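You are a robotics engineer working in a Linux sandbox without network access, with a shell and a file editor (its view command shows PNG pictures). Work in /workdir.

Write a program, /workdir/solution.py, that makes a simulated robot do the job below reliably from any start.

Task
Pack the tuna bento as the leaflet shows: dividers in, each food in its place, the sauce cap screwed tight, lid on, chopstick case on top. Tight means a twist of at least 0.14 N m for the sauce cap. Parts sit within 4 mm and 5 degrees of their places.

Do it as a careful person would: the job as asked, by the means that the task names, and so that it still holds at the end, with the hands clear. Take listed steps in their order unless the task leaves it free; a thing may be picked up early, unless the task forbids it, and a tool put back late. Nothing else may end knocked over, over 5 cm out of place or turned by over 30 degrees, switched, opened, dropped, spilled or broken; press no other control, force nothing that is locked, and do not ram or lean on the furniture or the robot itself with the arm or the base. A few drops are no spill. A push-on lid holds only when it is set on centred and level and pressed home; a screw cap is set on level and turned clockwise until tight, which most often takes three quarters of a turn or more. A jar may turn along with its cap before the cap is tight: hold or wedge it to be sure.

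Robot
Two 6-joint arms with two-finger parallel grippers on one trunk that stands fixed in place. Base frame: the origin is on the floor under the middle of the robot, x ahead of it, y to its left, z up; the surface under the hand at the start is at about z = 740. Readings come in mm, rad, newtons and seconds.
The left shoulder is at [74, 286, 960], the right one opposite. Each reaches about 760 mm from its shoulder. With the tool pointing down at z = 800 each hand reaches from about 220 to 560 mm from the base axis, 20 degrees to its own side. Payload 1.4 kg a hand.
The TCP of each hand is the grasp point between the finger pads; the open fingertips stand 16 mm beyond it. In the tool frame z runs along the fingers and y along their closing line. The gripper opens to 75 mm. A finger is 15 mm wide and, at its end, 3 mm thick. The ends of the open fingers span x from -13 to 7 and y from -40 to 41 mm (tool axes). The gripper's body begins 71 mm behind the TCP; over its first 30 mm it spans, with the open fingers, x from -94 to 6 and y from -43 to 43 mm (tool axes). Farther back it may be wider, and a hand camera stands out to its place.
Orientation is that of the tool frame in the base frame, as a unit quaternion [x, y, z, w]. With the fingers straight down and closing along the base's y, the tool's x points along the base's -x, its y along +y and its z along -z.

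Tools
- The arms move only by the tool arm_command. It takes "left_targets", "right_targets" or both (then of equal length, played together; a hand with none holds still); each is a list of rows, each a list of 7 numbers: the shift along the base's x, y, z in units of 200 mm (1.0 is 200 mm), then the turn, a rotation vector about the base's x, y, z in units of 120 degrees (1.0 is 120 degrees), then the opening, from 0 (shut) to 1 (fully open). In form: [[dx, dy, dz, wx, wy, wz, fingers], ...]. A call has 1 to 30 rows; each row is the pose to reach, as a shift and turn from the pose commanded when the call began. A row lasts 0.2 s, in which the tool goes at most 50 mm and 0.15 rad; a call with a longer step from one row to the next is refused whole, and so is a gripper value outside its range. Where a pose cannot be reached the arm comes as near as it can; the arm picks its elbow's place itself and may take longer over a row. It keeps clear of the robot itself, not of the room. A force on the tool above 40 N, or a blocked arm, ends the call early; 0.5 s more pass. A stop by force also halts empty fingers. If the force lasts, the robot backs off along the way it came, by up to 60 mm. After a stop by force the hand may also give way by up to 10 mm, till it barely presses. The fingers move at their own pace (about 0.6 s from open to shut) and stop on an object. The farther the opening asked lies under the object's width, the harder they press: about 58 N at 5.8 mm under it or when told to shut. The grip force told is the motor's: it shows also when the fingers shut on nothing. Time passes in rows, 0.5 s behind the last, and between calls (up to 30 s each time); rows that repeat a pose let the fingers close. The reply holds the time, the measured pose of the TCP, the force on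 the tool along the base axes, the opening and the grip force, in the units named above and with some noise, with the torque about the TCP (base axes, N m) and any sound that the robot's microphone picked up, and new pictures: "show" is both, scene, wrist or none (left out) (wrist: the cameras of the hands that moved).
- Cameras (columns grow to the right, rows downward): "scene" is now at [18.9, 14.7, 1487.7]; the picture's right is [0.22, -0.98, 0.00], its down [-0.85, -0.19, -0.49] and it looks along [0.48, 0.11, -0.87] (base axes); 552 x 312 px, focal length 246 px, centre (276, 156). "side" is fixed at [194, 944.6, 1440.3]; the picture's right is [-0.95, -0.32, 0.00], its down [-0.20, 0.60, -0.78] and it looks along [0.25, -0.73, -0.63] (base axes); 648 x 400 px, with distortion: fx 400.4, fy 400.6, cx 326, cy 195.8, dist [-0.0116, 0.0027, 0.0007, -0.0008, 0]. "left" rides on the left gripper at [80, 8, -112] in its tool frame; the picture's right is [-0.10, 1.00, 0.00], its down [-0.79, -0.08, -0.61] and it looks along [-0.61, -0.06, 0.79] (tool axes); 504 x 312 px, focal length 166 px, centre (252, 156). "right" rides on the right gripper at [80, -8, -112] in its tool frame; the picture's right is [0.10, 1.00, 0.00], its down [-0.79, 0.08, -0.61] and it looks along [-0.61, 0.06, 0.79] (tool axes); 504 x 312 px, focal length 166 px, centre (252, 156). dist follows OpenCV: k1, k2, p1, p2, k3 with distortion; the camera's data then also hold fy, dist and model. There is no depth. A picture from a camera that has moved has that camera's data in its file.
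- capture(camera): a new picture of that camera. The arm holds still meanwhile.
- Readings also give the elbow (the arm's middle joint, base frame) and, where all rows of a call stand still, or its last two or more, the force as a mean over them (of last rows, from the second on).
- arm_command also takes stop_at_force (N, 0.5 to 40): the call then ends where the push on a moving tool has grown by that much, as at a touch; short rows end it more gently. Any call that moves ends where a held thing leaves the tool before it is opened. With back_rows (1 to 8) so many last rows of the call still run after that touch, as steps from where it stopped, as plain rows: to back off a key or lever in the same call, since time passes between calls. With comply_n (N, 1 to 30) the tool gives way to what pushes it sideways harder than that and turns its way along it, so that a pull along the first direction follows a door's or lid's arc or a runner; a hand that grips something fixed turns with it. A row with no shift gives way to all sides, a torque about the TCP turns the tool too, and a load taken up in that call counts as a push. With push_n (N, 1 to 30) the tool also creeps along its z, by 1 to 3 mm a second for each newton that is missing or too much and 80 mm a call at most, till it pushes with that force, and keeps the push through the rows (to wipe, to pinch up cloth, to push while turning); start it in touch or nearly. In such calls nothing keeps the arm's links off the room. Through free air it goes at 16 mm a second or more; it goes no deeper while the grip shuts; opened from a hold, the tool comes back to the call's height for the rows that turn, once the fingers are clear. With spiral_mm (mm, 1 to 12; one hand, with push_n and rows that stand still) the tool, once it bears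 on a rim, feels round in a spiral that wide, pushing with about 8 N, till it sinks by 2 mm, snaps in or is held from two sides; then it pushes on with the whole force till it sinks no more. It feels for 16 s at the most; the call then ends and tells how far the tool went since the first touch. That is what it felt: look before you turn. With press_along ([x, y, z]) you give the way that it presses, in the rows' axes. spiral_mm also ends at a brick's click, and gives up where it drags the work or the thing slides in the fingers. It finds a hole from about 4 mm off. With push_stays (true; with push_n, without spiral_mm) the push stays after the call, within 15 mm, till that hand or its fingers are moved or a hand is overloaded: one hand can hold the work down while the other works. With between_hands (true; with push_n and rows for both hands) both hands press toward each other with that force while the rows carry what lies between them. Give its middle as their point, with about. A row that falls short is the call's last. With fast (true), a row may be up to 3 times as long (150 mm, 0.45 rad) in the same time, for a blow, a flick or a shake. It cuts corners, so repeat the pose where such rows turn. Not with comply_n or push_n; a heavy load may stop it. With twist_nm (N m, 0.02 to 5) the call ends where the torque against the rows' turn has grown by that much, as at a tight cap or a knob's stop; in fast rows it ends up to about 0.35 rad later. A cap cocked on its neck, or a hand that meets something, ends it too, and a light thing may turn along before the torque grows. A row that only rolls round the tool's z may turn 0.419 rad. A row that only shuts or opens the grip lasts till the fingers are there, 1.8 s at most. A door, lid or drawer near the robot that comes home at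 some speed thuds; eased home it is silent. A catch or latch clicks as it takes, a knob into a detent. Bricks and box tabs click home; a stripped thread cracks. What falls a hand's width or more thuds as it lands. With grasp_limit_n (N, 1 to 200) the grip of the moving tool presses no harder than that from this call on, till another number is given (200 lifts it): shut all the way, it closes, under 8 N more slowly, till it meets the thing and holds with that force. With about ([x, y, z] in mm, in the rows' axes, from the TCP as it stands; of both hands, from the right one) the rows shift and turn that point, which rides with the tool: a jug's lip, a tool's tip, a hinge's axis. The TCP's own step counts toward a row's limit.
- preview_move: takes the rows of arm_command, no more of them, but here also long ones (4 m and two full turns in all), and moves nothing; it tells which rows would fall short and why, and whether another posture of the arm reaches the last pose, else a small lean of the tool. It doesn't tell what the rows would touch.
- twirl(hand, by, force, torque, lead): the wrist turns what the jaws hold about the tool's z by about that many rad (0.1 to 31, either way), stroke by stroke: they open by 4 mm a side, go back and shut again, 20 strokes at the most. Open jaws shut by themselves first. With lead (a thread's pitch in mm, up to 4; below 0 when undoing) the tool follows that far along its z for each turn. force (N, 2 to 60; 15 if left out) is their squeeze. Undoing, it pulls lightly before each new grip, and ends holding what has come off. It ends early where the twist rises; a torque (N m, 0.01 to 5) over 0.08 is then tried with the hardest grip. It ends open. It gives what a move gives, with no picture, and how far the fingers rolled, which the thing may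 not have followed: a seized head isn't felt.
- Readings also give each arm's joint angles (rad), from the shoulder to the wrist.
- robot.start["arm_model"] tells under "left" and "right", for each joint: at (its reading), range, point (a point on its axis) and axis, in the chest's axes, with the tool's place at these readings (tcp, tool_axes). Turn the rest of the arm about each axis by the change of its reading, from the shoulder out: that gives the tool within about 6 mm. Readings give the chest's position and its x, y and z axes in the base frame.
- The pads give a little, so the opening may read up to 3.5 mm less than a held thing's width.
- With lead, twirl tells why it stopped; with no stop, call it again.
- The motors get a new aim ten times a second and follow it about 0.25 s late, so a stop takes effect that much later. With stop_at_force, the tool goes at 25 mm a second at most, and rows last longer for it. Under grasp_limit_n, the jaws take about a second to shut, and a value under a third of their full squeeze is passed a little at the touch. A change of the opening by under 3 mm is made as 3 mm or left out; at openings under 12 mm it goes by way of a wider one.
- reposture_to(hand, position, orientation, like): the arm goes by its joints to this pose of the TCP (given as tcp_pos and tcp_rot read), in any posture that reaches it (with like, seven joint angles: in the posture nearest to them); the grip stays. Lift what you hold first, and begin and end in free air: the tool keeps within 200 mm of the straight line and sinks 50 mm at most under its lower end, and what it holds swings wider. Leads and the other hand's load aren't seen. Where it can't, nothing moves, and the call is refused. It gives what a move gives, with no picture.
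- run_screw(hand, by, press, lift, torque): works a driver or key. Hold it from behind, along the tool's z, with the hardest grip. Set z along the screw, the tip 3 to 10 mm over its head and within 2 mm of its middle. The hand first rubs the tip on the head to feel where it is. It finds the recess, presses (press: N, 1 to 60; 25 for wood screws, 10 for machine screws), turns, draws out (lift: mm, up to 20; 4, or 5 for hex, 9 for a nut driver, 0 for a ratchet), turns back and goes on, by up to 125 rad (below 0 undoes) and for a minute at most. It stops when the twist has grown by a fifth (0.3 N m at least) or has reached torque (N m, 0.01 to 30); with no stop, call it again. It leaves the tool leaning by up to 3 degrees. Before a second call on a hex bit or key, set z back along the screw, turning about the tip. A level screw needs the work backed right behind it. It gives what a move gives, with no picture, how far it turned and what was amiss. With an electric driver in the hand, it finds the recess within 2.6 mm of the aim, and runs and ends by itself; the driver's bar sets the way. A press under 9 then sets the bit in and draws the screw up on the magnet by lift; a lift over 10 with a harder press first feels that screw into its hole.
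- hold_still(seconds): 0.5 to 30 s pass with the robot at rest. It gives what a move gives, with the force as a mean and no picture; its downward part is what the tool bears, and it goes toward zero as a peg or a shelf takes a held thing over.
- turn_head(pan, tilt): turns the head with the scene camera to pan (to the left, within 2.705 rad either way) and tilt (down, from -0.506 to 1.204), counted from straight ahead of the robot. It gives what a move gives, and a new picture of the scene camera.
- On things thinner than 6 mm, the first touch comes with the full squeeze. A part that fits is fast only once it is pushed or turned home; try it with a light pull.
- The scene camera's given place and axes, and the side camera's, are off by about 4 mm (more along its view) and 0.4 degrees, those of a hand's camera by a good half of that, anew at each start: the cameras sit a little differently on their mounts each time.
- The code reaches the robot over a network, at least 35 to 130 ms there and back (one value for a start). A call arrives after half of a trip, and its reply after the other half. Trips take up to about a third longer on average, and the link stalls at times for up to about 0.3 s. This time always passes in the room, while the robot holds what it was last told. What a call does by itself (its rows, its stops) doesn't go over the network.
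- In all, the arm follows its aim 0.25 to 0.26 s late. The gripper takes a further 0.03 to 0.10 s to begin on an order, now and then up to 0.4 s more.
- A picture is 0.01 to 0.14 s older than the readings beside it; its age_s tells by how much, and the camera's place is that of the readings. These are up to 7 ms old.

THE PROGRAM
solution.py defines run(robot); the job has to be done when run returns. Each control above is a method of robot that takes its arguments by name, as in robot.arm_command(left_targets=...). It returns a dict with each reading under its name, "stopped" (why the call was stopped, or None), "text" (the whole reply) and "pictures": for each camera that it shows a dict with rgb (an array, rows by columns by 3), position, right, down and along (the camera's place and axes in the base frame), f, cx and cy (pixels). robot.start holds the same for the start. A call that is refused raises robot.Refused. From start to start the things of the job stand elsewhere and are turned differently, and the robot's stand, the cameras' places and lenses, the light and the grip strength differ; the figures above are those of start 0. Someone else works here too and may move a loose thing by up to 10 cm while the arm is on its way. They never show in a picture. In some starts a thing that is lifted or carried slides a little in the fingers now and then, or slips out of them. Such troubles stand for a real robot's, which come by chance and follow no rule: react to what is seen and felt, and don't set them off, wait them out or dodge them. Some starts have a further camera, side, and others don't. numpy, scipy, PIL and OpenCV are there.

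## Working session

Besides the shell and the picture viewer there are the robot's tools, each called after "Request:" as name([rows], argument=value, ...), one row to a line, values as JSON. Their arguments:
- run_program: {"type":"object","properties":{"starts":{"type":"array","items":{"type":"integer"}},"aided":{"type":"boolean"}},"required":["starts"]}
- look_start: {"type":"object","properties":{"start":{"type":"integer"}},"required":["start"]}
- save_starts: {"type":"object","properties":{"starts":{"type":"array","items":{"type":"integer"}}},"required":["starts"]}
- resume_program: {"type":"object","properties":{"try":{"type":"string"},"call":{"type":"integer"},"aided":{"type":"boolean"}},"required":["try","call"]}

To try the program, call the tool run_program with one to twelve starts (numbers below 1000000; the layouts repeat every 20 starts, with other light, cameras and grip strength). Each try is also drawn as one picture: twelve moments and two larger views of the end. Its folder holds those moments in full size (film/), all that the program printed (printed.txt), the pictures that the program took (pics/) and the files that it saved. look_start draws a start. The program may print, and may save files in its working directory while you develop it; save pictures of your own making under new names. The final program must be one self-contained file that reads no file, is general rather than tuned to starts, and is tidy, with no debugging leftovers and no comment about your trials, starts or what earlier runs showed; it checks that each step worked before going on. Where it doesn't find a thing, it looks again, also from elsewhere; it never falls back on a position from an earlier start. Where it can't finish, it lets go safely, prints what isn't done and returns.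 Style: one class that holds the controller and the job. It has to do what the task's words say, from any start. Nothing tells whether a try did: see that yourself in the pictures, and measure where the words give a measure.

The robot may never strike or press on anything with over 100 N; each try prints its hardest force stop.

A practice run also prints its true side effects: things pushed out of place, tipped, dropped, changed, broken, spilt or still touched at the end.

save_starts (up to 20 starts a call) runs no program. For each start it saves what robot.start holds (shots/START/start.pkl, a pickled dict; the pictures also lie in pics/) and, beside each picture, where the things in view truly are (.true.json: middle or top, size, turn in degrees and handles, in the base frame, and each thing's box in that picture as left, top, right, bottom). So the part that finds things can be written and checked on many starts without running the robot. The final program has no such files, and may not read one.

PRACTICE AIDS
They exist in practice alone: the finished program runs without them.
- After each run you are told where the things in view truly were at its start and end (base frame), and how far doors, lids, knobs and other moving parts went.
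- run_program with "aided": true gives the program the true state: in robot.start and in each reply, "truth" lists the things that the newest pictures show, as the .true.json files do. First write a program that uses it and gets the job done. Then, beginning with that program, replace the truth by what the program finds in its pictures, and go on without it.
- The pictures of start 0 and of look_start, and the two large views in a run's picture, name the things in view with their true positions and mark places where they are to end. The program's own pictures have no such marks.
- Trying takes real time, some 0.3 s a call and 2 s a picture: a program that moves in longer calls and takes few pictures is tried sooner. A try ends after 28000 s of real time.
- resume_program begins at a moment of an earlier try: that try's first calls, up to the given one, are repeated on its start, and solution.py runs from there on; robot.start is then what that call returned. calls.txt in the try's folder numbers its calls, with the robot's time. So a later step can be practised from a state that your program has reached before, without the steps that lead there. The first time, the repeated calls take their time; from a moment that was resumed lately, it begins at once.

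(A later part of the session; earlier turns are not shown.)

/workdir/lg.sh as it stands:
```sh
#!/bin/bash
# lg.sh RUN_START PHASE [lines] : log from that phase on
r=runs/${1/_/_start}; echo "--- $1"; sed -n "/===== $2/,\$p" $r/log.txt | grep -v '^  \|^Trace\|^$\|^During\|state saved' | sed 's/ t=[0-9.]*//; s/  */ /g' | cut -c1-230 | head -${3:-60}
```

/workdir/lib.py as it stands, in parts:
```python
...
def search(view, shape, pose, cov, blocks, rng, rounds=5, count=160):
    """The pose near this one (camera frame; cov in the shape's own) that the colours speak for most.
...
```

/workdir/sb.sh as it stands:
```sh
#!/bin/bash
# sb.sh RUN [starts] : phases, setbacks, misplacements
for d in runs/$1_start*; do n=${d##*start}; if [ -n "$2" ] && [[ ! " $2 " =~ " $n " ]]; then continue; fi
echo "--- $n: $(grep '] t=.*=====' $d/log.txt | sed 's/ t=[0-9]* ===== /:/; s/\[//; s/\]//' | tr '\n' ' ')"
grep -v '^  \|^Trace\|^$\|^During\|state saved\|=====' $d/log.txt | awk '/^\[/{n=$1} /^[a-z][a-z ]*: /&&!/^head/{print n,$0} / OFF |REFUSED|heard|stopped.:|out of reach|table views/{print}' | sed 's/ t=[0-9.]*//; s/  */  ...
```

```bash
cd /workdir && ./lg.sh 062_626 rice 30 | cut -c1-200; ./sb.sh 057 2>/dev/null | grep -v 'torque\|REFUSED' | grep -i 'setback\|: the \|stopped\|^---\|start' | grep -v '^.*setback [0-9]' | cut -c1-150 | head -80
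```

```text
--- 062_626
[0] ===== rice
[5] see rice ball FAILED -0.10 0.38
[5] look for rice ball [445. 127. 764.5] 30 from 0 0.44 tilt 90
[5] PICK rice ball left [460.7 132.7 774.4] tilt 90 tool tilt 45 askew 0 open 51/31 cost 2.8/5.8 -> [385.7 130.1 764.5] yaw 130 tilt 0
[19] GAUGE rice ball 30.6 31.000000000000004 []
[19] grasp miss [-0.2 0.1 0.8 0.3 -0.2 0.2] width 28.9 force 6.9
[30] PICK rice ball left [482.3 146.2 764.5] tilt 0 tool tilt 0 askew 0 open 68/48 cost 0.2/1.8 -> [504.3 515.7 774.6] yaw 102 tilt 0
[37] grasp miss [ 1.4 0.8 0.9 -0.2 0.3 0.1] width 45.3 force 8.2
[56] release [-0.8 -0.4 2.3 -0.1 0.3 -0.1] width 45.3 
[60] OFF rice ball [ 4. -0.4 -0. ] yaw 0.1 tilt 0.0 
[62] OFF rice ball [3.3 0.1 0. ] yaw -0.7 tilt 0.0 
[62] PICK rice ball left [505.3 512.1 774.6] tilt 0 tool tilt 0 askew 0 open 56/48 cost 1.9/2.8 -> [504.5 515.3 774.6] yaw 102 tilt 0
[73] grasp miss [-0.2 -1.2 0.5 0.2 -0.2 -0.1] width 45.8 force 4.8
[89] release [-0.3 0.8 1.9 0.2 0.3 0.4] width 45.8 
[93] SITS rice ball [2.4 0.2 0. ] yaw -0.7 tilt 0.0 
--- 607: 0:survey 58:box 335:dividers 459:fan 461:tuna 671:omelette 845:rice 1127:cups 1229:rolls 1294:pot 1325:cap 1464:check 1488:lid 1533:case 
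[767] arm_command {'stopped': 'stopped in row 5 (right hand): the held thing left the tool; the commanded pose is now the measured one'}
[948] rice ball: the fingers do not get round the rice ball
--- 620: 0:survey 59:box 161:dividers 285:fan 287:tuna 445:omelette 587:rice 794:cups 875:rolls 972:pot 999:cap 1121:check 1145:lid 1185:case 
[117] arm_command {'stopped': 'stopped in row 4 (left hand): the held thing left the tool; the commanded pose is now the measured one'}
[117] box: the lid slipped out of the fingers
[455] arm_command {'stopped': 'stopped in row 1 (right hand): the held thing left the tool; the commanded pose is now the measured one'}
[552] arm_command {'stopped': 'stopped in row 1 (left hand): the held thing left the tool; the commanded pose is now the measured one'}
--- 621: 0:survey 57:box 107:dividers 231:fan 233:tuna 395:omelette 485:rice 637:cups 696:rolls 783:pot 831:cap 935:check 959:lid 992:case 
[999] case: the fingers do not get round the case
--- 626: 0:survey 57:box 140:dividers 226:fan 228:tuna 419:omelette 540:rice 
[236] arm_command {'stopped': 'stopped in row 1 (right hand): the held thing left the tool; the commanded pose is now the measured one'}
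[363] tuna: the tuna does not get down to its place
[563] arm_command {'stopped': 'stopped in row 6 (left hand): the held thing left the tool; the commanded pose is now the measured one'}
[563] rice ball: the rice ball slipped out of the fingers
[569] rice ball: the left hand was stopped on its way
[600] arm_command {'stopped': 'stopped in row 8 (left hand): the arm was blocked; the commanded pose is now the measured one'}
[639] arm_command {'stopped': 'stopped in row 3 (left hand): the held thing left the tool; the commanded pose is now the measured one'}
[640] reposture_to {'stopped': 'stopped (left hand): the held thing left the tool; the commanded pose is now the measured one'}
[640] rice ball: the rice ball slipped out of the fingers
[722] rice ball: the rice ball is not to be found
[758] rice ball: the rice ball is not to be found
[808] rice ball: the rice ball is not to be found
[891] rice ball: the rice ball is not to be found
[947] rice ball: the rice ball is not to be found
--- 628: 0:survey 58:box 161:dividers 302:fan 304:tuna 482:omelette 658:rice 825:cups 935:rolls 994:pot 1045:cap 1187:check 1213:lid 1250:case 
[439] arm_command {'stopped': 'stopped in row 5 (right hand): the held thing left the tool; the commanded pose is now the measured one'}
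[586] arm_command {'stopped': 'stopped in row 5 (left hand): the held thing left the tool; the commanded pose is now the measured one'}
[586] omelette: the omelette slipped out of the fingers
[842] arm_command {'stopped': 'stopped in row 4 (left hand): the held thing left the tool; the commanded pose is now the measured one'}
[842] ginger cup: the ginger cup slipped out of the fingers
--- 629: 0:survey 61:box 151:dividers 253:fan 255:tuna 423:omelette 537:rice 697:cups 808:rolls 895:pot 948:cap 1221:check 1245:lid 1282:case 
[519] arm_command {'stopped': 'stopped in row 1 (left hand): the held thing left the tool; the commanded pose is now the measured one'}
--- 630: 0:survey 58:box 127:dividers 248:fan 250:tuna 497:omelette 601:rice 782:cups 901:rolls 1019:pot 1045:cap 1159:check 1183:lid 1220:case 
[304] tuna: the tuna is not where it was
[402] arm_command {'stopped': 'stopped in row 8 (right hand): the held thing left the tool; the commanded pose is now the measured one'}
[402] tuna: the tuna slipped out of the fingers
[404] reposture_to {'stopped': 'stopped (right hand): the held thing left the tool; the commanded pose is now the measured one'}
[976] arm_command {'stopped': 'stopped in row 8 (left hand): the held thing left the tool; the commanded pose is now the measured one'}
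[976] roll: the roll slipped out of the fingers
--- 632: 0:survey 57:box 175:dividers 274:fan 276:tuna 450:omelette 555:rice 776:cups 906:rolls 985:pot 1056:cap 1260:check 1284:lid 1323:case 
[405] arm_command {'stopped': 'stopped in row 15 (left hand): the held thing left the tool; the commanded pose is now the measured one'}
[405] tuna: the tuna slipped out of the fingers
[482] arm_command {'stopped': 'stopped in row 1 (left hand): the held thing left the tool; the commanded pose is now the measured one'}
[555] rice ball: the fingers do not get round the rice ball
[628] rice ball: the rice ball is not where it was
[776] ginger cup: the fingers do not get round the ginger cup
[985] pot: the fingers do not get round the pot
--- 633: 0:survey 59:box 142:dividers 305:fan 307:tuna 488:omelette 604:rice 720:cups 822:rolls 933:pot 1014:cap 1098:check 1122:lid 1177:case 
[192] long divider: the long divider does not go in
[585] arm_command {'stopped': 'stopped in row 1 (left hand): the held thing left the tool; the commanded pose is now the measured one'}
[946] pot: the fingers did not close on the pot as they should
[1132] arm_command {'stopped': 'stopped in row 7 (left hand): the held thing left the tool; the commanded pose is now the measured one'}
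[1132] lid: the lid slipped out of the fingers
--- 634: 0:survey 56:box 156:dividers 267:fan 269:tuna 432:omelette 537:rice 638:cups 742:rolls 835:pot 865:cap 984:check 1008:lid 1044:case 
[370] tuna: the tuna is not where it was
[499] arm_command {'stopped': 'stopped in row 5 (right hand): the held thing left the tool; the commanded pose is now the measured one'}
--- 635: 0:survey 57:box 156:dividers 295:fan 297:tuna 505:omelette 630:rice 813:cups 894:rolls 1011:pot 1053:cap 1148:check 1172:lid 1247:case 
[644] arm_command {'stopped': 'stopped in row 6 (left hand): the held thing left the tool; the commanded pose is now the measured one'}
[644] rice ball: the rice ball slipped out of the fingers
--- 639: 0:survey 58:box 140:dividers 257:fan 259:tuna 426:omelette 542:rice 711:cups 808:rolls 939:pot 988:cap 1141:check 1165:lid 1197:case 
[323] arm_command {'stopped': 'stopped in row 1 (right hand): the held thing left the tool; the commanded pose is now the measured one'}
[377] arm_command {'stopped': 'stopped in row 1 (right hand): the held thing left the tool; the commanded pose is now the measured one'}
```

```bash
cd /workdir && cat > tmp/n3.py <<'E'
"""first inspection after each release, by place"""
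import sys,glob,re,collections,numpy as np
np.set_printoptions(precision=1,suppress=True,linewidth=200)
D=collections.defaultdict(list); L=collections.defaultdict(list)
for r in sorted(sum([glob.glob(f'/workdir/runs/{a}_*') for a in sys.argv[1:]],[])):
    rel=None; done=collections.Counter(); ph=''; k=0
    for l in open(r+'/log.txt'):
        if '=====' in l: ph=l.split()[-1]; k=0
        m=re.search(r'PICK (.*?) (left|right) .*tool tilt (\d+)',l)
        if m: tilt=int(m[3])
        m=re.search(r'release \[(.*?)\]',l)
        if m: rel=np.array(m[1].split(),float)
        m=re.search(r'(SITS|OFF) (.*?) \[(.*?)\] yaw (\S+)',l)
        if m:
            v=np.array(m[3].split(),float)
            if ph=='check': L[m[2],k].append(np.r_[v[:2],float(m[4])]); k+=1
            elif rel is not None:
                D[m[2],done[m[2]]].append(np.r_[v[:2],float(m[4]),rel[:3],m[1]=='OFF',tilt]); done[m[2]]+=m[1]=='SITS'
            rel=None
for k,v in D.items():
    v=np.array(v)
    if len(v)>4: print(k,len(v),'off',int(v[:,6].sum()),'mean',v.mean(0)[:6],'sd',v.std(0)[:3])
for k,v in L.items():
    v=np.array(v)
    if len(v)>4: print('final',k,len(v),v.mean(0),v.std(0),'max %.1f %.1f'%(np.hypot(*v.T[:2]).max(),abs(v[:,2]).max()))
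print(np.array(D['rice ball',0]))
E
python tmp/n3.py 052 057
```

```text
('tuna', 0) 27 off 4 mean [ 0.9 -0.2 -0.1  0.3  0.1  2.1] sd [1.4 0.9 0.5]
('tuna', 1) 25 off 2 mean [-0.4 -0.3  0.1 -0.1 -0.2  2.3] sd [1.2 0.6 0.4]
('tuna', 2) 23 off 0 mean [-0.  -0.3 -0.1  0.1  0.1  2.5] sd [1.1 1.  0.4]
('omelette', 0) 25 off 2 mean [-0.6 -0.  -0.3  0.2 -0.1  3.1] sd [1.4 0.8 1.1]
('omelette', 1) 24 off 1 mean [-0.6  0.1 -0.4 -0.   0.2  2.4] sd [1.6 1.  0.6]
('rice ball', 0) 25 off 4 mean [ 1.9 -0.1 -0.1  0.1  0.2  2.2] sd [1.3 0.8 1. ]
('rice ball', 1) 22 off 1 mean [ 0.7 -0.2  0.1 -0.  -0.3  2.3] sd [1.1 1.  1. ]
('ginger cup', 0) 22 off 1 mean [-0.2 -0.2  0.  -0.   0.1  2.5] sd [1.3 0.9 0. ]
('bean cup', 0) 22 off 1 mean [ 0.3 -0.2  0.  -0.   0.1  2.5] sd [1.  0.7 0. ]
('roll', 0) 22 off 1 mean [1.3 0.  0.  0.1 0.3 2.4] sd [0.9 0.9 0. ]
('roll', 1) 22 off 1 mean [ 1.  -0.1  0.   0.1  0.1  2.1] sd [1.1 0.5 0. ]
('pot', 0) 21 off 0 mean [-0.5 -0.4  0.  -0.2  0.1  2.4] sd [1.  1.4 0. ]
('closed pot', 0) 26 off 5 mean [-0.2 -0.1  0.   0.1 -0.1  2.5] sd [1.7 1.4 0. ]
('case', 0) 24 off 3 mean [-0.  -0.1  0.1  0.   0.2  2.5] sd [1.5 0.4 0.4]
('rice ball', 2) 5 off 0 mean [-1.1 -0.2 -0.1  0.1  0.   2.6] sd [1.  0.8 0.7]
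final ('tuna', 0) 21 [ 0.3 -0.   0.1] [0.8 0.7 0.4] max 1.8 0.7
final ('tuna', 1) 21 [ 0.1 -0.4  0. ] [0.9 0.7 0.3] max 2.6 0.9
final ('tuna', 2) 21 [ 0.3 -0.1 -0.1] [1.1 1.  0.4] max 2.8 1.1
final ('omelette', 3) 21 [-0.2  0.1 -0.2] [0.9 0.7 0.6] max 2.4 1.3
final ('omelette', 4) 21 [-1.  -0.  -0.4] [0.7 1.  0.7] max 2.3 2.4
final ('rice ball', 5) 21 [ 1.3 -0.1 -0.3] [1.3 0.8 1.1] max 3.4 3.3
final ('rice ball', 6) 21 [ 0.4 -0.2 -0.2] [1.  0.9 1. ] max 2.5 2.4
final ('ginger cup', 7) 21 [-0.1 -0.5  0. ] [0.9 1.  0. ] max 2.8 0.0
final ('bean cup', 8) 21 [ 0.1 -0.2  0. ] [0.7 0.9 0. ] max 2.6 0.0
final ('roll', 9) 21 [1.3 0.1 0. ] [0.9 0.8 0. ] max 2.3 0.0
final ('roll', 10) 21 [ 1.  -0.1  0. ] [1.  0.5 0. ] max 2.7 0.0
final ('closed pot', 11) 21 [-0.3 -0.   0. ] [0.9 1.2 0. ] max 2.7 0.0
[[ 2.1  0.1 -0.8 -0.3  0.6  1.1  0.   0. ]
 [ 2.2 -0.6 -0.6  0.8  0.2  4.6  0.   8. ]
 [ 2.4  0.3 -1.  -0.1  0.   2.3  0.   0. ]
 [ 1.9  1.6 -1.1  0.3 -0.5  1.6  0.   0. ]
 [ 3.6 -0.9 -0.1  0.9  0.   1.1  1.   0. ]
 [ 2.6  0.2  0.2  0.1  0.6  2.5  0.   0. ]
 [ 2.  -1.  -2.8  0.4  1.6  1.3  0.   0. ]
 [-0.5 -0.6  1.6 -0.4 -0.1  1.5  0.   0. ]
 [ 0.9 -0.6 -0.   0.4  0.3  2.7  0.   0. ]
 [ 2.4  1.5  0.1  0.3 -0.7  1.7  1.   0. ]
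 [ 1.4  0.7 -0.6  0.1 -0.2  3.2  0.   0. ]
 [ 2.2 -0.3 -0.   0.   0.6  2.2  0.   0. ]
 [-0.8 -0.5  1.1 -0.5  0.5  2.2  0.   0. ]
 [ 5.5  0.4 -0.1  0.7  0.5  2.   1.   0. ]
 [ 2.2  0.4 -0.1  0.4  0.7  0.3  0.   0. ]
 [ 1.9 -0.8  1.5 -0.5  0.9  1.5  0.   0. ]
 [ 2.3  0.2  0.5  0.3  1.   1.1  0.  16. ]
 [ 0.1 -0.4  0.5 -0.4 -0.3  2.1  0.   8. ]
 [ 2.4  0.9  0.4 -0.  -1.   4.2  0.   0. ]
 [ 2.2 -0.6  0.2 -0.9  1.1  1.4  0.   0. ]
 [ 1.  -1.7  0.2 -0.3  0.6  3.4  0.   0. ]
 [ 0.2 -0.7  1.  -0.  -1.   2.4  0.   0. ]
 [ 3.  -0.5 -0.4 -0.3 -0.8  1.6  1.   0. ]
 [ 1.3  0.3 -1.1  0.   0.1  3.6  0.   0. ]
 [ 2.3  0.1 -1.8  0.6  0.6  3.4  0.   0. ]]
```

```bash
cd /workdir && cat src/00_head.py; sed -n 1,122p src/10_shapes.py; cat src/16_room.py; sed -n 1,9p src/17_match.py
```

```text
"""Packs the tuna bento as its leaflet shows.

The left arm assembles; the right arm hands it the things that lie beyond its reach.  The arms' readings
are a few degrees off, so one Kalman filter estimates their errors together with the places of all things,
from the edges of known shapes in the hand cameras' pictures.  Lengths are in mm, angles in rad.
"""
from contextlib import suppress
from itertools import islice
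from types import SimpleNamespace

import cv2
import numpy as np
from numpy.linalg import inv, norm
from scipy.spatial.transform import Rotation

DEG = np.pi / 180
TABLE_Z, BOARD_Z = 740.0, 750.0
BOARD_HALF = np.array([161.4, 441, 5])


# ---------------------------------------------------------------- rigid poses (4 x 4, any leading axes)

def shift(x=0.0, y=0.0, z=0.0):
    out = np.zeros(np.broadcast(x, y, z).shape + (4, 4)) + np.eye(4)
    out[..., 0, 3], out[..., 1, 3], out[..., 2, 3] = x, y, z
    return out


def turn(axis, angle):
    a, b = (axis + 1) % 3, (axis + 2) % 3
    out = np.zeros(np.shape(angle) + (4, 4)) + np.eye(4)
    out[..., a, a] = out[..., b, b] = np.cos(angle)
    out[..., b, a], out[..., a, b] = np.sin(angle), -np.sin(angle)
    return out


def twist(step):
    """The pose for a shift and a rotation vector."""
    step = np.array(step, float)
    out = shift(step[..., 0], step[..., 1], step[..., 2])
    spin = Rotation.from_rotvec(step[..., 3:].reshape(-1, 3))
    out[..., :3, :3] = spin.as_matrix().reshape(step.shape[:-1] + (3, 3))
    return out


def untwist(pose):
    spin = Rotation.from_matrix(pose[..., :3, :3].reshape(-1, 3, 3)).as_rotvec()
    return np.concatenate([pose[..., :3, 3], spin.reshape(pose.shape[:-2] + (3,))], -1)


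def carry(pose, points):
    return points @ np.swapaxes(pose[..., :3, :3], -1, -2) + pose[..., None, :3, 3]


def unit(vectors):
    return vectors / (norm(vectors, axis=-1, keepdims=True) + 1e-9)


def yaw_of(pose):
    return np.arctan2(pose[..., 1, 0] - pose[..., 0, 1], pose[..., 0, 0] + pose[..., 1, 1])


def tilt_of(pose):
    return np.arccos(np.clip(pose[..., 2, 2], -1, 1))


def wrap(angle, period=2 * np.pi):
    return (angle + period / 2) % period - period / 2


def grid(*axes):
    """All combinations of the axes' values, one flat array for each axis."""
    return [values.ravel() for values in np.meshgrid(*axes, indexing='ij')]


# ---------------------------------------------------------------- shapes

# Colour of each material as brightness, red over green and green over blue (see colour_features, times 100):
# means, spreads and the three correlations.
COLOURS = {
    'board': (0, 3.4, 7.6, 16, 0.7, 0.9, -0.4, -0.3, 0.6),
    'table': (-24, 8.3, 10.1, 18, 1.3, 1.2, -0.6, -0.35, 0.7),
    'floor': (-115, 17, 9, 25, 4, 2, -0.3, -0.2, 0.8),
    'grey': (-45, 0, 0.5, 35, 1.3, 2, -0.2, -0.2, 0.6),
    'red': (-77, 52, 4, 28, 7, 1.2, -0.65, 0, 0.26),
    'black': (-130, 1.5, 6, 40, 2, 4, 0, -0.5, 0.4),
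    'brown': (-115, 10, 6, 30, 4.5, 3, -0.7, -0.4, 0.3),
    'flesh': (-45, 28, -0.7, 22, 7, 1.3, -0.85, 0.4, -0.5),
    'fat': (15, 6, 3.3, 20, 1.8, 1.3, -0.5, -0.3, 0),
    'crust': (-75, 10, 11, 30, 2.8, 2.8, -0.7, -0.8, 0.7),
    'yellow': (-3, 5.5, 21, 26, 2.4, 3.5, -0.78, -0.2, 0.5),
    'white': (15, 0, 2, 22, 0.9, 1.5, -0.37, -0.59, -0.1),
    'green': (-41, -9.7, 19, 30, 4.6, 7, 0.3, -0.41, -0.9),
    'pink': (-10, 11, 0.7, 28, 2.1, 1.5, -0.57, -0.31, -0.16),
}
# Glossy materials mirror what is around them, and so may look like any of several others.
GLOSSY = {'lacquer': ('red', 'flesh', 'pink'), 'lacquer side': ('red', 'flesh', 'brown', 'floor', 'crust'),
          'black lacquer': ('black', 'grey'), 'rice': ('white', 'grey'),
          'glazed flesh': ('flesh', 'pink'), 'glazed fat': ('fat', 'white'),
          'dark crust': ('crust', 'brown', 'floor'), 'dark gloss': ('brown', 'floor'), 'glare': ('black', 'grey', 'white')}
MATERIALS = list(COLOURS) + list(GLOSSY) + ['seared', 'sauce', 'mirror', 'lining', 'ridge']


def solid(rings, place=np.eye(4), traced=None, posts=slice(None)):
    """Faces and edges of a stack of rounded rectangles.

    A ring is (half x, half y, corner radius, z, material up to the next ring).  traced names the rings
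    whose edges are to be looked for, and posts the bands between them whose upright edges are; all, if left out.
    """
    angle = (np.arange(4)[:, None] + np.linspace(0, 1, 7)).ravel() * np.pi / 2
    corner = np.repeat([[1, 1], [-1, 1], [-1, -1], [1, -1]], 7, 0)
    rim = np.c_[np.cos(angle), np.sin(angle)]
    nodes = np.array([carry(place, np.c_[corner * [x - r, y - r] + r * rim, np.full(28, z)])
                      for x, y, r, z, _ in rings])
    after = np.roll(nodes, -1, 1)
    faces = np.stack([nodes[:-1], after[:-1], after[1:], nodes[1:]], 2).reshape(-1, 4, 3)
    index = np.arange(len(faces)).reshape(-1, 28)
    area = norm(np.cross(faces[:, 2] - faces[:, 0], faces[:, 3] - faces[:, 1]), axis=1) / 2
    pairs = [(nodes[k, j], after[k, j], index[k - 1, j], index[k, j])
             for k in traced or range(1, len(rings) - 1) for j in range(28)]
    for k, band in list(enumerate(index))[posts]:
        wide = [j for j in range(28) if area[band[j]] > 1e-6]
        pairs += [(nodes[k, j], nodes[k + 1, j], band[before], band[j]) for before, j in zip(np.roll(wide, 1), wide)]
    pairs = [pair for pair in pairs if area[list(pair[2:])].min() > 1e-6]
    return SimpleNamespace(faces=faces, area=area, ends=np.array([pair[:2] for pair in pairs]).reshape(-1, 2, 3),
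                           sides=np.array([pair[2:] for pair in pairs], int).reshape(-1, 2),
                           material=np.repeat([MATERIALS.index(ring[4]) for ring in rings[:-1]], 28))


def block(x, y, r, z, material, place=np.eye(4), bevel=0.0):
    """A block of one material about its middle, by its half sizes."""
    wall = [(x, y, r, -z, material), (x, y, r, z - bevel, material)]
    top = [(x - bevel, y - bevel, max(r - bevel, 0), z, material)] if bevel else []
    return solid([(0, 0, 0, -z, material)] + wall + top + [(0, 0, 0, z, material)], place)


def disc(*profile, **edges):
    return solid([(r, r, r, z, material) for r, z, material in profile], **edges)


def shape(solids, half, period, boxes=None, count=360, lined=False, panes=(), sharp=False, brim=None):
    """A thing's looks and bulk.  period is the turn about z after which it looks the same (0: any turn);
    boxes, as (middle, half sizes), stand for it where it hides or blocks something; panes block but don't hide.
    Behind the edges of a lined shape lies its own lining; those of a sharp one show mostly by contrast.
    brim is the height of the outline that it shows from above, if that isn't its top."""
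    start = np.cumsum([0] + [len(part.faces) for part in solids])
    faces, area, material = (np.concatenate([getattr(part, key) for part in solids])
                             for key in ('faces', 'area', 'material'))
    normal = unit(np.cross(faces[:, 2] - faces[:, 0], faces[:, 3] - faces[:, 1]))
    pick = np.searchsorted(np.cumsum(area), (np.arange(count) + 0.5) / count * area.sum())
    u, v = (np.arange(count) * np.array([[0.7549], [0.5698]]) % 1)[..., None]
    a, b, c, d = np.moveaxis(faces[pick], 1, 0)
    near, far = norm(b - a, axis=1, keepdims=True), norm(c - d, axis=1, keepdims=True)
    v = v * (near + far) / (near + np.sqrt(near**2 + v * (far**2 - near**2)) + 1e-9)
    return SimpleNamespace(
        half=np.array(half, float), period=period, lined=lined, small=max(half) < 50, sharp=sharp or max(half) < 50,
        boxes=np.array(boxes or [((0, 0, 0), half)], float), panes=np.array(panes, float), brim=brim or half[2],
        normal=normal, middle=faces.mean(1), material=material, ends=np.concatenate([part.ends for part in solids]),
        sides=np.concatenate([part.sides + first for part, first in zip(solids, start)]),
        points=(1 - v) * (a + u * (b - a)) + v * (d + u * (c - d)), face=pick, patch=area.sum() / count)


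def frame_boxes(x, y, wall, low, high):
    z, half = (low + high) / 2, (high - low) / 2
    return ([((0, side * (y - wall / 2), z), (x, wall / 2, half)) for side in (-1, 1)]
            + [((side * (x - wall / 2), 0, z), (wall / 2, y, half)) for side in (-1, 1)])


def cup(material):
    return shape([disc((0, -13, material), (16.3, -13, material), (17.5, 13, material), (0, 13, material))],
                 (17.5, 17.5, 13), 0)


def divider(x, y=0, top='lacquer'):
    return solid([(0, 0, 0, -17, top), (x, 2.5, 0, -17, 'lacquer side'), (x, 2.5, 0, 17, top), (0, 0, 0, 17, top)],
                 shift(y=y), traced=[2])


def open_box(*dividers):
    """The box, with the tops of the dividers (half x, half y, x) that stand in it."""
    rings = [(123.5, 88, 3, -27.5, 'black'), (123.5, 88, 3, 27.5, 'black'), (118.9, 83.5, 0, 27.5, 'red'),
             (118.9, 83.5, 0, -17.5, 'lining'), (0, 0, 0, -17.5, 'lining')]
    ridges = [solid([(x, y, 0, 16, 'lining'), (x, y, 0, 16.5, 'ridge'), (0, 0, 0, 16.5, 'ridge')], shift(at), posts=slice(0))
              for x, y, at in dividers]
    return shape([solid(rings, traced=[2], posts=slice(0))] + ridges, (123.5, 88, 27.5), np.pi,
                 frame_boxes(123.5, 88, 4, -27.5, 27.5) + [((0, 0, -22.5), (123.5, 88, 5))], 900, True)


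def lid(z=0.0):
    """The lid alone or, at its height z over the box's middle, the closed box."""
    rings = [(118.6, 83.1, 0, -11), (118.6, 83.1, 0, -5), (123.5, 88, 0, -5), (123.5, 88, 0, -1), (113.7, 78.2, 0, -1)]
    frame = solid([ring + ('black lacquer',) for ring in rings], shift(z=z), traced=[2, 3], posts=slice(0))
    rails = [((0, y, z + 5), (44.5, 1.8, 6)) for y in (-14.7, 14.7)]
    return shape([frame] + [block(x, y, 0, up, 'black lacquer', shift(*middle)) for middle, (x, y, up) in rails],
                 (123.5, 88, 27.5 if z else 11), np.pi, frame_boxes(123.5, 88, 10, -27.5 if z else -8, z - 1) + rails, 900,
                 panes=[((0, 0, z - 6), (118, 83, 5))], sharp=True)

# ---------------------------------------------------------------- distances

def distances(points, solids):
    """Distance of each point from the nearest solid (pose, half sizes, corner radius), up to 60 mm."""
    flat = points.reshape(-1, 3).astype(np.float32)
    least, low, high = np.full(len(flat), 60.0), flat.min(0, initial=1e4), flat.max(0, initial=-1e4)
    for pose, half, corner in solids:
        middle, extent = pose[:3, 3], abs(pose[:3, :3]) @ half + 60
        if (middle - extent < high).all() and (middle + extent > low).all():
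            near = np.flatnonzero(abs(flat[:, 2] - middle[2]) < extent[2])
            near = near[(abs(flat[near, :2] - middle[:2]) < extent[:2]).all(1)]
            x, y, z = (abs((flat[near] - middle) @ pose[:3, :3]) - half + [corner, corner, 0]).T
            side = np.hypot(x.clip(0), y.clip(0)) + np.minimum(np.maximum(x, y), 0) - corner
            gap = np.hypot(side.clip(0), z.clip(0)) + np.minimum(np.maximum(side, z), 0)
            least[near] = np.minimum(least[near], gap)
    return least.reshape(points.shape[:-1])


def hand_points(opening, step=5):
    """Balls (x, y, z, radius) that stand for the hand, in the tool's frame."""
    fingers = finger_points(opening, step).reshape(-1, 3)
    return np.r_[np.c_[fingers, np.zeros(len(fingers))], np.c_[BODY_POINTS, np.full(len(BODY_POINTS), 8)]]


def opened(balls, openings):
    """The points of a shut hand's balls, with the fingers moved to each of these openings."""
    sides = np.repeat([1, -1, 0], [(len(balls) - len(BODY_POINTS)) // 2] * 2 + [len(BODY_POINTS)])
    return balls[:, :3] + sides[:, None] * [0, 0.5, 0] * openings[..., None, None]


def corner_points(shape, step=12):
    """Points along the edges of the shape's bulk."""
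    x, y, z = shape.half
    if not shape.period:
        angle, height = grid(np.arange(16) * np.pi / 8, [-z, z])
        return np.c_[x * np.cos(angle), x * np.sin(angle), height]
    points = np.c_[tuple(grid(*(np.linspace(-1, 1, int(2 * half / step) + 2) for half in shape.half)))]
    return points[(abs(points) == 1).sum(1) >= 2] * shape.half


def straight(start, goal, step, slow=True):
    """Poses along a straight way, at most step mm apart, closer together towards the end."""
    way = untwist(inv(start) @ goal)
    count = max(norm(way[:3]) / step, norm(way[3:]) * 250 / step, 1)
    share = np.linspace(0, 1, int(count) + 2)[1:]
    return start @ twist((share * (1.6 - 0.6 * share) if slow else share)[:, None] * way)


def in_sight(hand, tools, points):
    """Which points the hand's camera sees beside the open fingers, at each of the tool's poses."""
    seen = carry(inv(tools @ CAMERA_MOUNT[hand]), points)
    u, v = np.moveaxis(seen[..., :2] / seen[..., 2:].clip(1), -1, 0)
    return (abs(u) < 1.3) & (abs(v) < 0.8) & ((v < -0.22) | (abs(u) > 0.8 + v) | (abs(u) < 0.1) & (v < 0.1))


def covered(view, blocks):
    """A copy of the view in which these blocks (camera frame) count as not seen."""
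    rows, columns = view.free.shape
    v, u = grid(np.arange(2, rows, 4), np.arange(2, columns, 4))
    behind = hidden(np.zeros(3), 2e3 * np.c_[(np.c_[u, v] - view.centre) / view.f, np.ones(len(u))], blocks)
    behind = cv2.resize(behind.reshape(rows // 4, -1).astype(np.uint8), (columns, rows))
    return SimpleNamespace(**{**vars(view), 'free': view.free * (1 - behind)})
```

```bash
cd /workdir && cat src/15_vision.py; ./build.sh; awk 'length>120{print FILENAME":"FNR": "length}' src/*.py | wc -l; python -m pyflakes solution.py 2>&1 | head; python -m pycodestyle --version 2>&1 | head -1
```

```text
# ---------------------------------------------------------------- pictures

LEVELS = 80
CELL = 3.0
OPPONENT = np.array([[0.7, -0.7, 0], [0.4, 0.4, -0.8], [0.23, 0.23, 0.23]], np.float32)


def colour_features(rgb):
    total = rgb.sum(-1) + 30
    return 100 * np.stack([np.log(total / 480), (rgb[..., 0] - rgb[..., 1]) / total,
                           (rgb[..., 1] - rgb[..., 2]) / total], -1)


def colour_table():
    """For each material and colour bin: from 1 (looks like it) to -1 (looks like something else)."""
    level = (np.arange(LEVELS) + 0.5)**2 * 400 / LEVELS**2
    features = colour_features(np.c_[tuple(grid(level, level, level))])
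    fits = []
    for values in COLOURS.values():
        mean, spread, (ya, yb, ab) = np.reshape(values, (3, 3))
        cov = np.outer(spread, spread) * [[1, ya, yb], [ya, 1, ab], [yb, ab, 1]] + np.diag([0, 0.4, 0.4])
        away = features - mean
        fits.append(-4 * np.log1p((away @ inv(cov) * away).sum(1) / 5) - np.log(np.linalg.det(cov)) / 2)
    fits = np.array(fits)
    rivals = [np.delete(fits, k, 0).max(0).clip(-13) for k in range(len(fits))]
    table = np.clip((fits - rivals + 1.2) / 2.5, -1, 1).astype(np.float32)
    glossy = [table[[MATERIALS.index(name) for name in names]].max(0) for names in GLOSSY.values()]
    red, crust, dark, glare = glossy[0], glossy[-3], glossy[-2], np.minimum(glossy[-1], 0.1)
    light, warm, tint = features.T.astype(np.float32)
    lit = np.min([warm - tint + 0.4, 3.5 - warm + tint, warm - 1, 13 - warm, (light + 7 * warm + 15) / 10], 0).clip(-1, 1)
    food = np.minimum(table[[MATERIALS.index(name) for name in ('yellow', 'green', 'fat')]].max(0), 0.1)
    return np.r_[table, glossy, [np.maximum(lit, np.minimum(crust, 0.4)), np.maximum(dark, glare), 0.6 * dark.clip(0),
                                 np.max([red, glare, food], 0), np.maximum(red, glare)]]


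LIKENESS = colour_table()


def board_balance(pixels):
    """Gains that give the board its usual hue, from pixels most of which show it; None if they are too few."""
    pixels = pixels[(pixels[:, 1] > 50) & (pixels[:, 0] < 252)] + 1.0
    hue = pixels / pixels[:, 1:2] / [1.105, 1, 0.765]
    hue = hue[(abs(hue[:, 0] - 1) < 0.2) & (abs(hue[:, 2] - 1) < 0.25)]
    if len(hue) < 150:
        return None
    return 1 / np.median(hue[hue[:, 0] < np.quantile(hue[:, 0], 0.25) + 0.04], 0)


def make_view(picture):
    pose = shift(*picture['position'])
    pose[:3, :3] = Rotation.from_matrix(np.c_[picture['right'], picture['down'], picture['along']]).as_matrix()
    return SimpleNamespace(pose=pose, hand=None, f=picture['f'], centre=np.array([picture['cx'], picture['cy']]) - 0.5,
                           bins=picture['rgb'].reshape(-1, 3), free=np.ones(picture['rgb'].shape[:2], np.uint8))


def sharpness(rgb):
    """How much steeper the picture's strongest edges are than after a blur; over 2.15 for a sharp camera."""
    grey = rgb.mean(2, dtype=np.float32)
    fine, coarse = (np.hypot(*np.gradient(cv2.GaussianBlur(grey, (0, 0), sigma))) for sigma in (0.6, 1.8))
    crest = (coarse >= np.quantile(coarse, 0.97)) & (fine >= 0.9 * cv2.dilate(fine, np.ones((3, 3))))
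    return np.median(fine[crest] / (coarse[crest] + 1e-3))


def sharpened(rgb, amount):
    light = rgb.astype(np.float32)**2.2
    return np.maximum(light + float(amount) * (light - cv2.GaussianBlur(light, (0, 0), 1.3)), 0.22 * light)**(1 / 2.2)


def develop(view, rgb, gains):
    """Evens out light and colour cast, and sorts the pixels into colour bins."""
    rgb = rgb.astype(np.float32) * (gains * 105 / rgb.mean()).astype(np.float32)
    level = np.minimum(np.sqrt(cv2.GaussianBlur(rgb, (0, 0), 0.5) / 400) * LEVELS, LEVELS - 1).astype(np.int32)
    view.bins = level.reshape(-1, 3) @ np.array([LEVELS**2, LEVELS, 1], np.int32)
    view.colour = cv2.GaussianBlur(rgb @ OPPONENT.T, (0, 0), 0.6)


def project(view, points):
    """Pixels of points given in the camera's frame."""
    return points[..., :2] / np.maximum(points[..., 2:], 1) * view.f + view.centre


def look_up(view, pixels):
    """Colour bins at these pixels, and whether the pixels show the room rather than the hand."""
    rows, columns = view.free.shape
    u, v = np.moveaxis((pixels + 0.5).astype(np.int32), -1, 0)
    inside = (u > 0) & (u < columns - 1) & (v > 0) & (v < rows - 1)
    index = np.where(inside, v * columns + u, 0)
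    return view.bins[index], inside & (view.free.ravel()[index] > 0)


def mask_hand(view, opening):
    """Marks the pixels that the view's own fingers and gripper cover."""
    to_camera = inv(CAMERA_MOUNT[view.hand])
    parts = [finger[(finger[:, 2] <= top) & (finger[:, 2] >= top - 30)]
             for finger in finger_points(opening, 6, False) for top in (16, -2, -26, -44)]
    for part in parts + [np.c_[tuple(grid([-94, 8], [-48, 48], [-69, -101]))]]:
        hull = cv2.convexHull(project(view, carry(to_camera, part)).round().astype(np.int32))
        cv2.fillConvexPoly(view.free, hull, 0)
        cv2.polylines(view.free, [hull], True, 0, 7)


def hidden(eye, points, blocks):
    """Which points lie behind one of the blocks, which are (inverse poses, half sizes)."""
    into, half = blocks
    if not len(half):
        return np.zeros(len(points), bool)
    start = carry(into, eye[None])
    ray = carry(into, points) - start + 1e-9
    enter, leave = (-np.sign(ray) * half[:, None] - start) / ray, (np.sign(ray) * half[:, None] - start) / ray
    enter, leave = enter.max(-1), leave.min(-1)
    return ((enter < leave) & (enter > 0) & (enter < 1 - 2.5 / norm(ray, axis=-1))).any(0)


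def behind_wall(shape, pose, points):
    """Which of a lined shape's points its own walls hide."""
    walls = shape.boxes[:None if shape.lined else 0]
    return hidden(inv(pose)[:3, 3], points, (shift(*-walls[:, 0].T), walls[:, 1] - 1))


def agreement(view, shape, poses, blocks):
    """How many pixels speak for each pose less those against it, and how many pixels the shape covers in view.

    poses and blocks are in the camera's frame; what is hidden is judged at the first pose.
    """
    points = carry(poses[0], shape.points)
    keep = (shape.normal[shape.face] @ poses[0, :3, :3].T * unit(points)).sum(1) < 0.45
    keep[keep] = ~hidden(np.zeros(3), points[keep], blocks)
    keep &= ~behind_wall(shape, poses[0], shape.points)
    poses, face = poses.astype(np.float32), shape.face[keep]
    points = carry(poses, shape.points[keep].astype(np.float32))
    normals = shape.normal[face].astype(np.float32) @ np.swapaxes(poses[:, :3, :3], 1, 2)
    bins, seen = look_up(view, project(view, points))
    cover = np.maximum(-np.einsum('pnk,pnk->pn', normals, points), 0) / np.maximum(points[..., 2], 30)**3
    cover = cover * (seen & (points[..., 2] > 30)) * shape.patch * view.f**2
    return (cover * LIKENESS[shape.material[face], bins]).sum(1), cover.sum(1)


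def search(view, shape, pose, cov, blocks, rng, rounds=5, count=160):
    """The pose near this one (camera frame; cov in the shape's own) that the colours speak for most.

    Returns the pose, the agreeing area in square mm and the share of the visible area that agrees.
    """
    def rate(steps):
        return np.array(agreement(view, shape, pose @ twist(steps), blocks)) * (max(pose[2, 3], 30) / view.f)**2

    size = 4 * np.prod(np.sort(shape.half)[1:])
    root = np.linalg.cholesky(cov + 1e-10 * np.eye(6))
    mean, spread = np.zeros(6), 1.3 * np.eye(6)
    for _ in range(rounds):
        draws = np.vstack([mean, mean + rng.standard_normal((count, 6)) @ spread.T])
        merit = 40 * rate(draws @ root.T)[0] / size - (draws**2).sum(1) / 2
        best = draws[np.argsort(-merit)[:count // 10]]
        mean = np.average(best, 0, np.linspace(1, 0.1, len(best)))
        spread = np.linalg.cholesky(np.cov(best.T) + 0.1 * spread @ spread.T)
    area, cover = rate((root @ mean)[None])[:, 0]
    return pose @ twist(root @ mean), area, area / max(cover, 0.15 * size)


def edge_points(view, shape, pose, blocks):
    """Points along the edges that show at this pose, their normals in the picture, and the faces on either side."""
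    facing = ((inv(pose)[:3, 3] - shape.middle) * shape.normal).sum(1) > 0
    sides = np.where(facing[shape.sides[:, :1]], shape.sides, shape.sides[:, ::-1])
    crease = facing[sides[:, 1]] | shape.lined
    shows = facing[sides[:, 0]] & (~crease | (np.diff(shape.material[sides])[:, 0] != 0))
    length = np.cumsum(norm(shape.ends[:, 1] - shape.ends[:, 0], axis=1) * shows)
    count = int(np.clip(length[-1] / 2, 2, 240))
    along = (np.arange(count) + 0.5) / count * length[-1]
    edge = np.searchsorted(length, along)
    tangent = unit(shape.ends[edge, 1] - shape.ends[edge, 0])
    points = shape.ends[edge, 1] - tangent * (length[edge] - along)[:, None]
    seen = carry(pose, points)
    pixels = project(view, seen)
    normal = unit(project(view, carry(pose, points + tangent)) - pixels)[:, ::-1] * [1, -1]
    inward = project(view, carry(pose, points + unit(shape.middle[sides[edge, 0]] - points))) - pixels
    normal *= -np.sign((inward * normal).sum(1, keepdims=True))
    keep = look_up(view, pixels)[1] & (seen[:, 2] > 30) & ~hidden(np.zeros(3), seen, blocks)
    keep &= ~behind_wall(shape, pose, points)
    return points[keep], pixels[keep], normal[keep], shape.material[sides[edge[keep]]], crease[edge[keep]]


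def find_edges(view, shape, pixels, normal, materials, crease, reach, sharp=False):
    """Offset of the picture's edge along each normal, and its weight.

    The materials' likeness tells roughly where the edge is; the steepest change of colour tells exactly.
    With sharp, any strong change of colour counts too: shade and mirroring disguise the materials.
    A ridge is lighter than what lies beside it, and a lining begins where the picture turns red.
    """
    steps = np.arange(-reach - 3, reach + 3.01, 0.5)
    line = (pixels[:, None] + normal[:, None] * steps[:, None]).astype(np.float32)
    bins, seen = look_up(view, line)
    colour = cv2.remap(view.colour, line[..., 0], line[..., 1], cv2.INTER_CUBIC, borderMode=cv2.BORDER_REPLICATE)
    belongs = np.where(crease[:, None], (LIKENESS[materials[:, :1], bins] - LIKENESS[materials[:, 1:], bins]) / 2,
                       LIKENESS[np.unique(shape.material)[:, None, None], bins].max(0))
    drop = sum(belongs[:, 6 - k:len(steps) - 6 - k] - belongs[:, 6 + k:len(steps) - 6 + k] for k in (1, 2, 3, 4)) / 8
    if sharp:
        contrast = norm(colour[:, 3:-9] - colour[:, 9:-3], axis=2) / (colour[:, 6:-6, 2] + 15)
        drop = np.maximum(drop, 0.3 * drop) + 0.7 * np.tanh(contrast / 0.4)
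    ridge = (materials == MATERIALS.index('ridge')) @ [1, -1]
    light = np.log(colour[..., 2].clip(0) + 15) * ridge[:, None]
    drop = np.where(ridge[:, None], np.tanh((light[:, 3:-9] - light[:, 9:-3]) / 0.3), drop)
    rows = np.arange(len(pixels))[:, None]
    rough = (drop * (1 - 0.3 * (steps[6:-6] / reach)**2)).argmax(1)[:, None] + 6
    near = colour[rows, rough + np.arange(-6, 7)]
    change = near[:, 2:5].sum(1) - near[:, 8:11].sum(1)
    if shape.lined:
        change = np.where(ridge[:, None], ridge[:, None] * [0, 0.5, 1], [-1, 0, 0])
    profile = (near * unit(change)[:, None]).sum(-1)
    slope = profile[:, :-4] - profile[:, 4:]
    peak = slope[:, 1:-1].argmax(1)[:, None] + 1
    before, top, after = slope[rows, peak + [-1, 0, 1]].T
    offset = steps[rough + peak - 4][:, 0] + (before - after) / 4 / np.minimum(before - 2 * top + after, -1e-3)
    good = (top > 4) & (top >= np.maximum(before, after)) & seen[rows, rough + [-3, 3]].all(1)
    good &= drop[rows, rough - 6][:, 0] > 0.25
    return np.where(good, offset, 0), good / (0.3 + abs(ridge) + 5 / np.maximum(top, 1))**2


def fit_edges(view, shape, pose, cov, blocks, reaches=(4, 3, 2, 2)):
    """Fits the shape's edges, starting from a pose (camera frame) that is known within cov.

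    Returns the pose that the edges alone ask for, its information matrix and the share of edge points found.
    A seventh unknown takes up how much blur widens the outline.
    """
    prior = np.zeros((7, 7))
    prior[:6, :6], prior[6, 6] = inv(cov + 1e-8 * np.eye(6)), 1 / 0.45**2
    state = np.zeros(7)
    for reach in reaches:
        now = pose @ twist(state[:6])
        points, pixels, normal, materials, crease = edge_points(view, shape, now, blocks)
        if len(points) < 12:
            return pose, np.zeros((6, 6)), 0.0
        offset, weight = find_edges(view, shape, pixels, normal, materials, crease, reach, shape.sharp)
        seen = carry(now, points)
        pull = np.c_[normal, -(normal * seen[:, :2]).sum(1) / seen[:, 2]] * view.f / seen[:, 2:] @ now[:3, :3]
        slopes = np.c_[pull, np.cross(points, pull), ~crease | shape.lined]
        wanted = offset + slopes[:, :6] @ state[:6]
        for _ in range(4):
            miss = wanted - slopes @ state
            weighted = slopes.T * weight * min(1, 60 / len(points)) / (1 + (miss / (0.25 * reach))**2)
            info, force = weighted @ slopes, weighted @ wanted
            state = np.linalg.solve(info + prior, force)
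    hits, across = (weight > 0) & (abs(wanted - slopes @ state) < 0.9), abs(pull[:, 0]) > abs(pull[:, 1])
    worth = np.where((materials == MATERIALS.index('ridge')).any(1), 0.35, 1)
    share = min([hits @ worth / worth.sum()] + [1.4 * hits[some] @ worth[some] / worth[some].sum()
                                                for some in (across, ~across) if shape.lined and some.sum() > 25])
    blur = info[:6, 6] / (info[6, 6] + prior[6, 6])
    info, force = info[:6, :6] - np.outer(blur, info[6, :6]), force[:6] - blur * force[6]
    return pose @ twist(np.linalg.solve(info + 1e-3 * prior[:6, :6], force + 1e-3 * prior[:6, :6] @ state[:6])), \
        info, share


def centre_on(view, shape, pose):
    """Centres the outline of a thing's top on the bright patch that a view from straight above shows there.

    Shade makes the patch smaller than the top, so all sides may lie inward by the same unknown amount.
    Returns the pose (camera frame) and the contrast at the outline.
    """
    x, y, _ = shape.half
    side, sign, along = grid(np.arange(4) * np.pi / 2, [-1, 1], np.linspace(0.3, 0.68, 6) * bool(shape.period))
    angle = side if shape.period else np.arange(48) * np.pi / 24
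    normal = np.c_[np.cos(angle), np.sin(angle)]
    points = (normal + (sign * along)[:, None] * normal[:, ::-1]) * [x, y]
    levers = np.c_[normal, points[:, 0] * normal[:, 1] - points[:, 1] * normal[:, 0], -np.ones(48)]
    steps, green = np.arange(-14, 12, 0.25), view.colour @ inv(OPPONENT)[1]
    lines = np.dstack([points[:, None] + normal[:, None] * steps[:, None], np.full((48, len(steps)), shape.brim)])
    for span in (6, 1.5):
        pixels = project(view, carry(pose, lines)).astype(np.float32)
        light = cv2.remap(green, pixels[..., 0], pixels[..., 1], cv2.INTER_CUBIC, borderMode=cv2.BORDER_REPLICATE)
        fall = np.tanh((np.roll(light, 4, 1) - np.roll(light, -4, 1)) / (1.2 * np.quantile(light[:, 40:56], 0.85) + 20))
        shifts = np.linspace(-span, span, 13)
        moves = np.c_[tuple(grid(shifts, shifts, shifts[::2] / 40 * bool(shape.period), np.arange(-0.5, 2.6, 0.5)))]
        scores = fall[np.arange(48), np.rint((moves @ levers.T - steps[0]) * 4).astype(int).clip(0, len(steps) - 1)].mean(1)
        dx, dy, yaw, _ = np.average(moves, 0, np.exp((scores - scores.max()) / 0.012))
        pose = pose @ shift(dx, dy) @ turn(2, yaw)
    return pose, scores.max()


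def lengthwise(view, shape, pose):
    """How far along its length a divider lies from this pose, by where its top ceases to differ from what lies on
    either side of it.  It is 0 unless the camera is over one end, and that shows clearly."""
    eye, steps = inv(pose)[:3, 3], np.arange(-24, 25)
    lines = np.c_[tuple(grid(np.sign(eye[0]) * (shape.half[0] + steps), [-6, 0, 6], shape.half[2]))].reshape(-1, 3, 3)
    pixels = project(view, carry(pose, lines)).astype(np.float32)
    if unit(eye - lines)[..., 2].min() < 0.85 or eye[2] > 220 or not look_up(view, pixels[:36])[1].all():
        return 0
    colour = cv2.remap(view.colour, pixels[..., 0], pixels[..., 1], cv2.INTER_LINEAR, borderMode=cv2.BORDER_REPLICATE)
    contrast = np.log(norm(np.diff(colour, axis=1), axis=2).min(1) + 4)
    drops = [min(np.median(contrast[:k]), contrast[k - 3:k].mean())
             - max(np.median(contrast[k + 2:]), contrast[k + 2:k + 5].mean()) for k in range(5, 42)]
    return np.sign(eye[0]) * (steps[5 + np.argmax(drops)] - 0.5) * (max(drops) > 0.6)


def swivel(view, pose):
    """By what angle a short divider is turned about its middle from this pose; 0 unless that shows clearly."""
    angle, aside = grid(np.arange(-16, 17) * DEG, [-1.5, 0, 1.5])
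    lines = np.c_[tuple(grid(np.r_[-78:-12:3, 15:79:3], [-5, 0, 5], 17))]
    pixels = project(view, carry(pose @ shift(y=aside) @ turn(2, angle), lines)).astype(np.float32)
    seen = look_up(view, pixels)[1].reshape(len(angle), -1, 3).all(2)
    colour = cv2.remap(view.colour, pixels[..., 0], pixels[..., 1], cv2.INTER_LINEAR, borderMode=cv2.BORDER_REPLICATE)
    light = np.log((colour @ inv(OPPONENT)[0]).clip(0) + 20).reshape(len(angle), -1, 3)
    scores = (np.tanh((light[..., 1] - light[..., ::2].max(2)) / 0.2).clip(0) * seen).sum(1) / seen.sum(1).clip(30)
    return angle[scores.argmax()] * (seen.mean() > 0.5 and scores.max() > scores[abs(angle) < 1.5 * DEG].max() + 0.15)


30
python3.13: No module named pyflakes
python3.13: No module named pycodestyle
```

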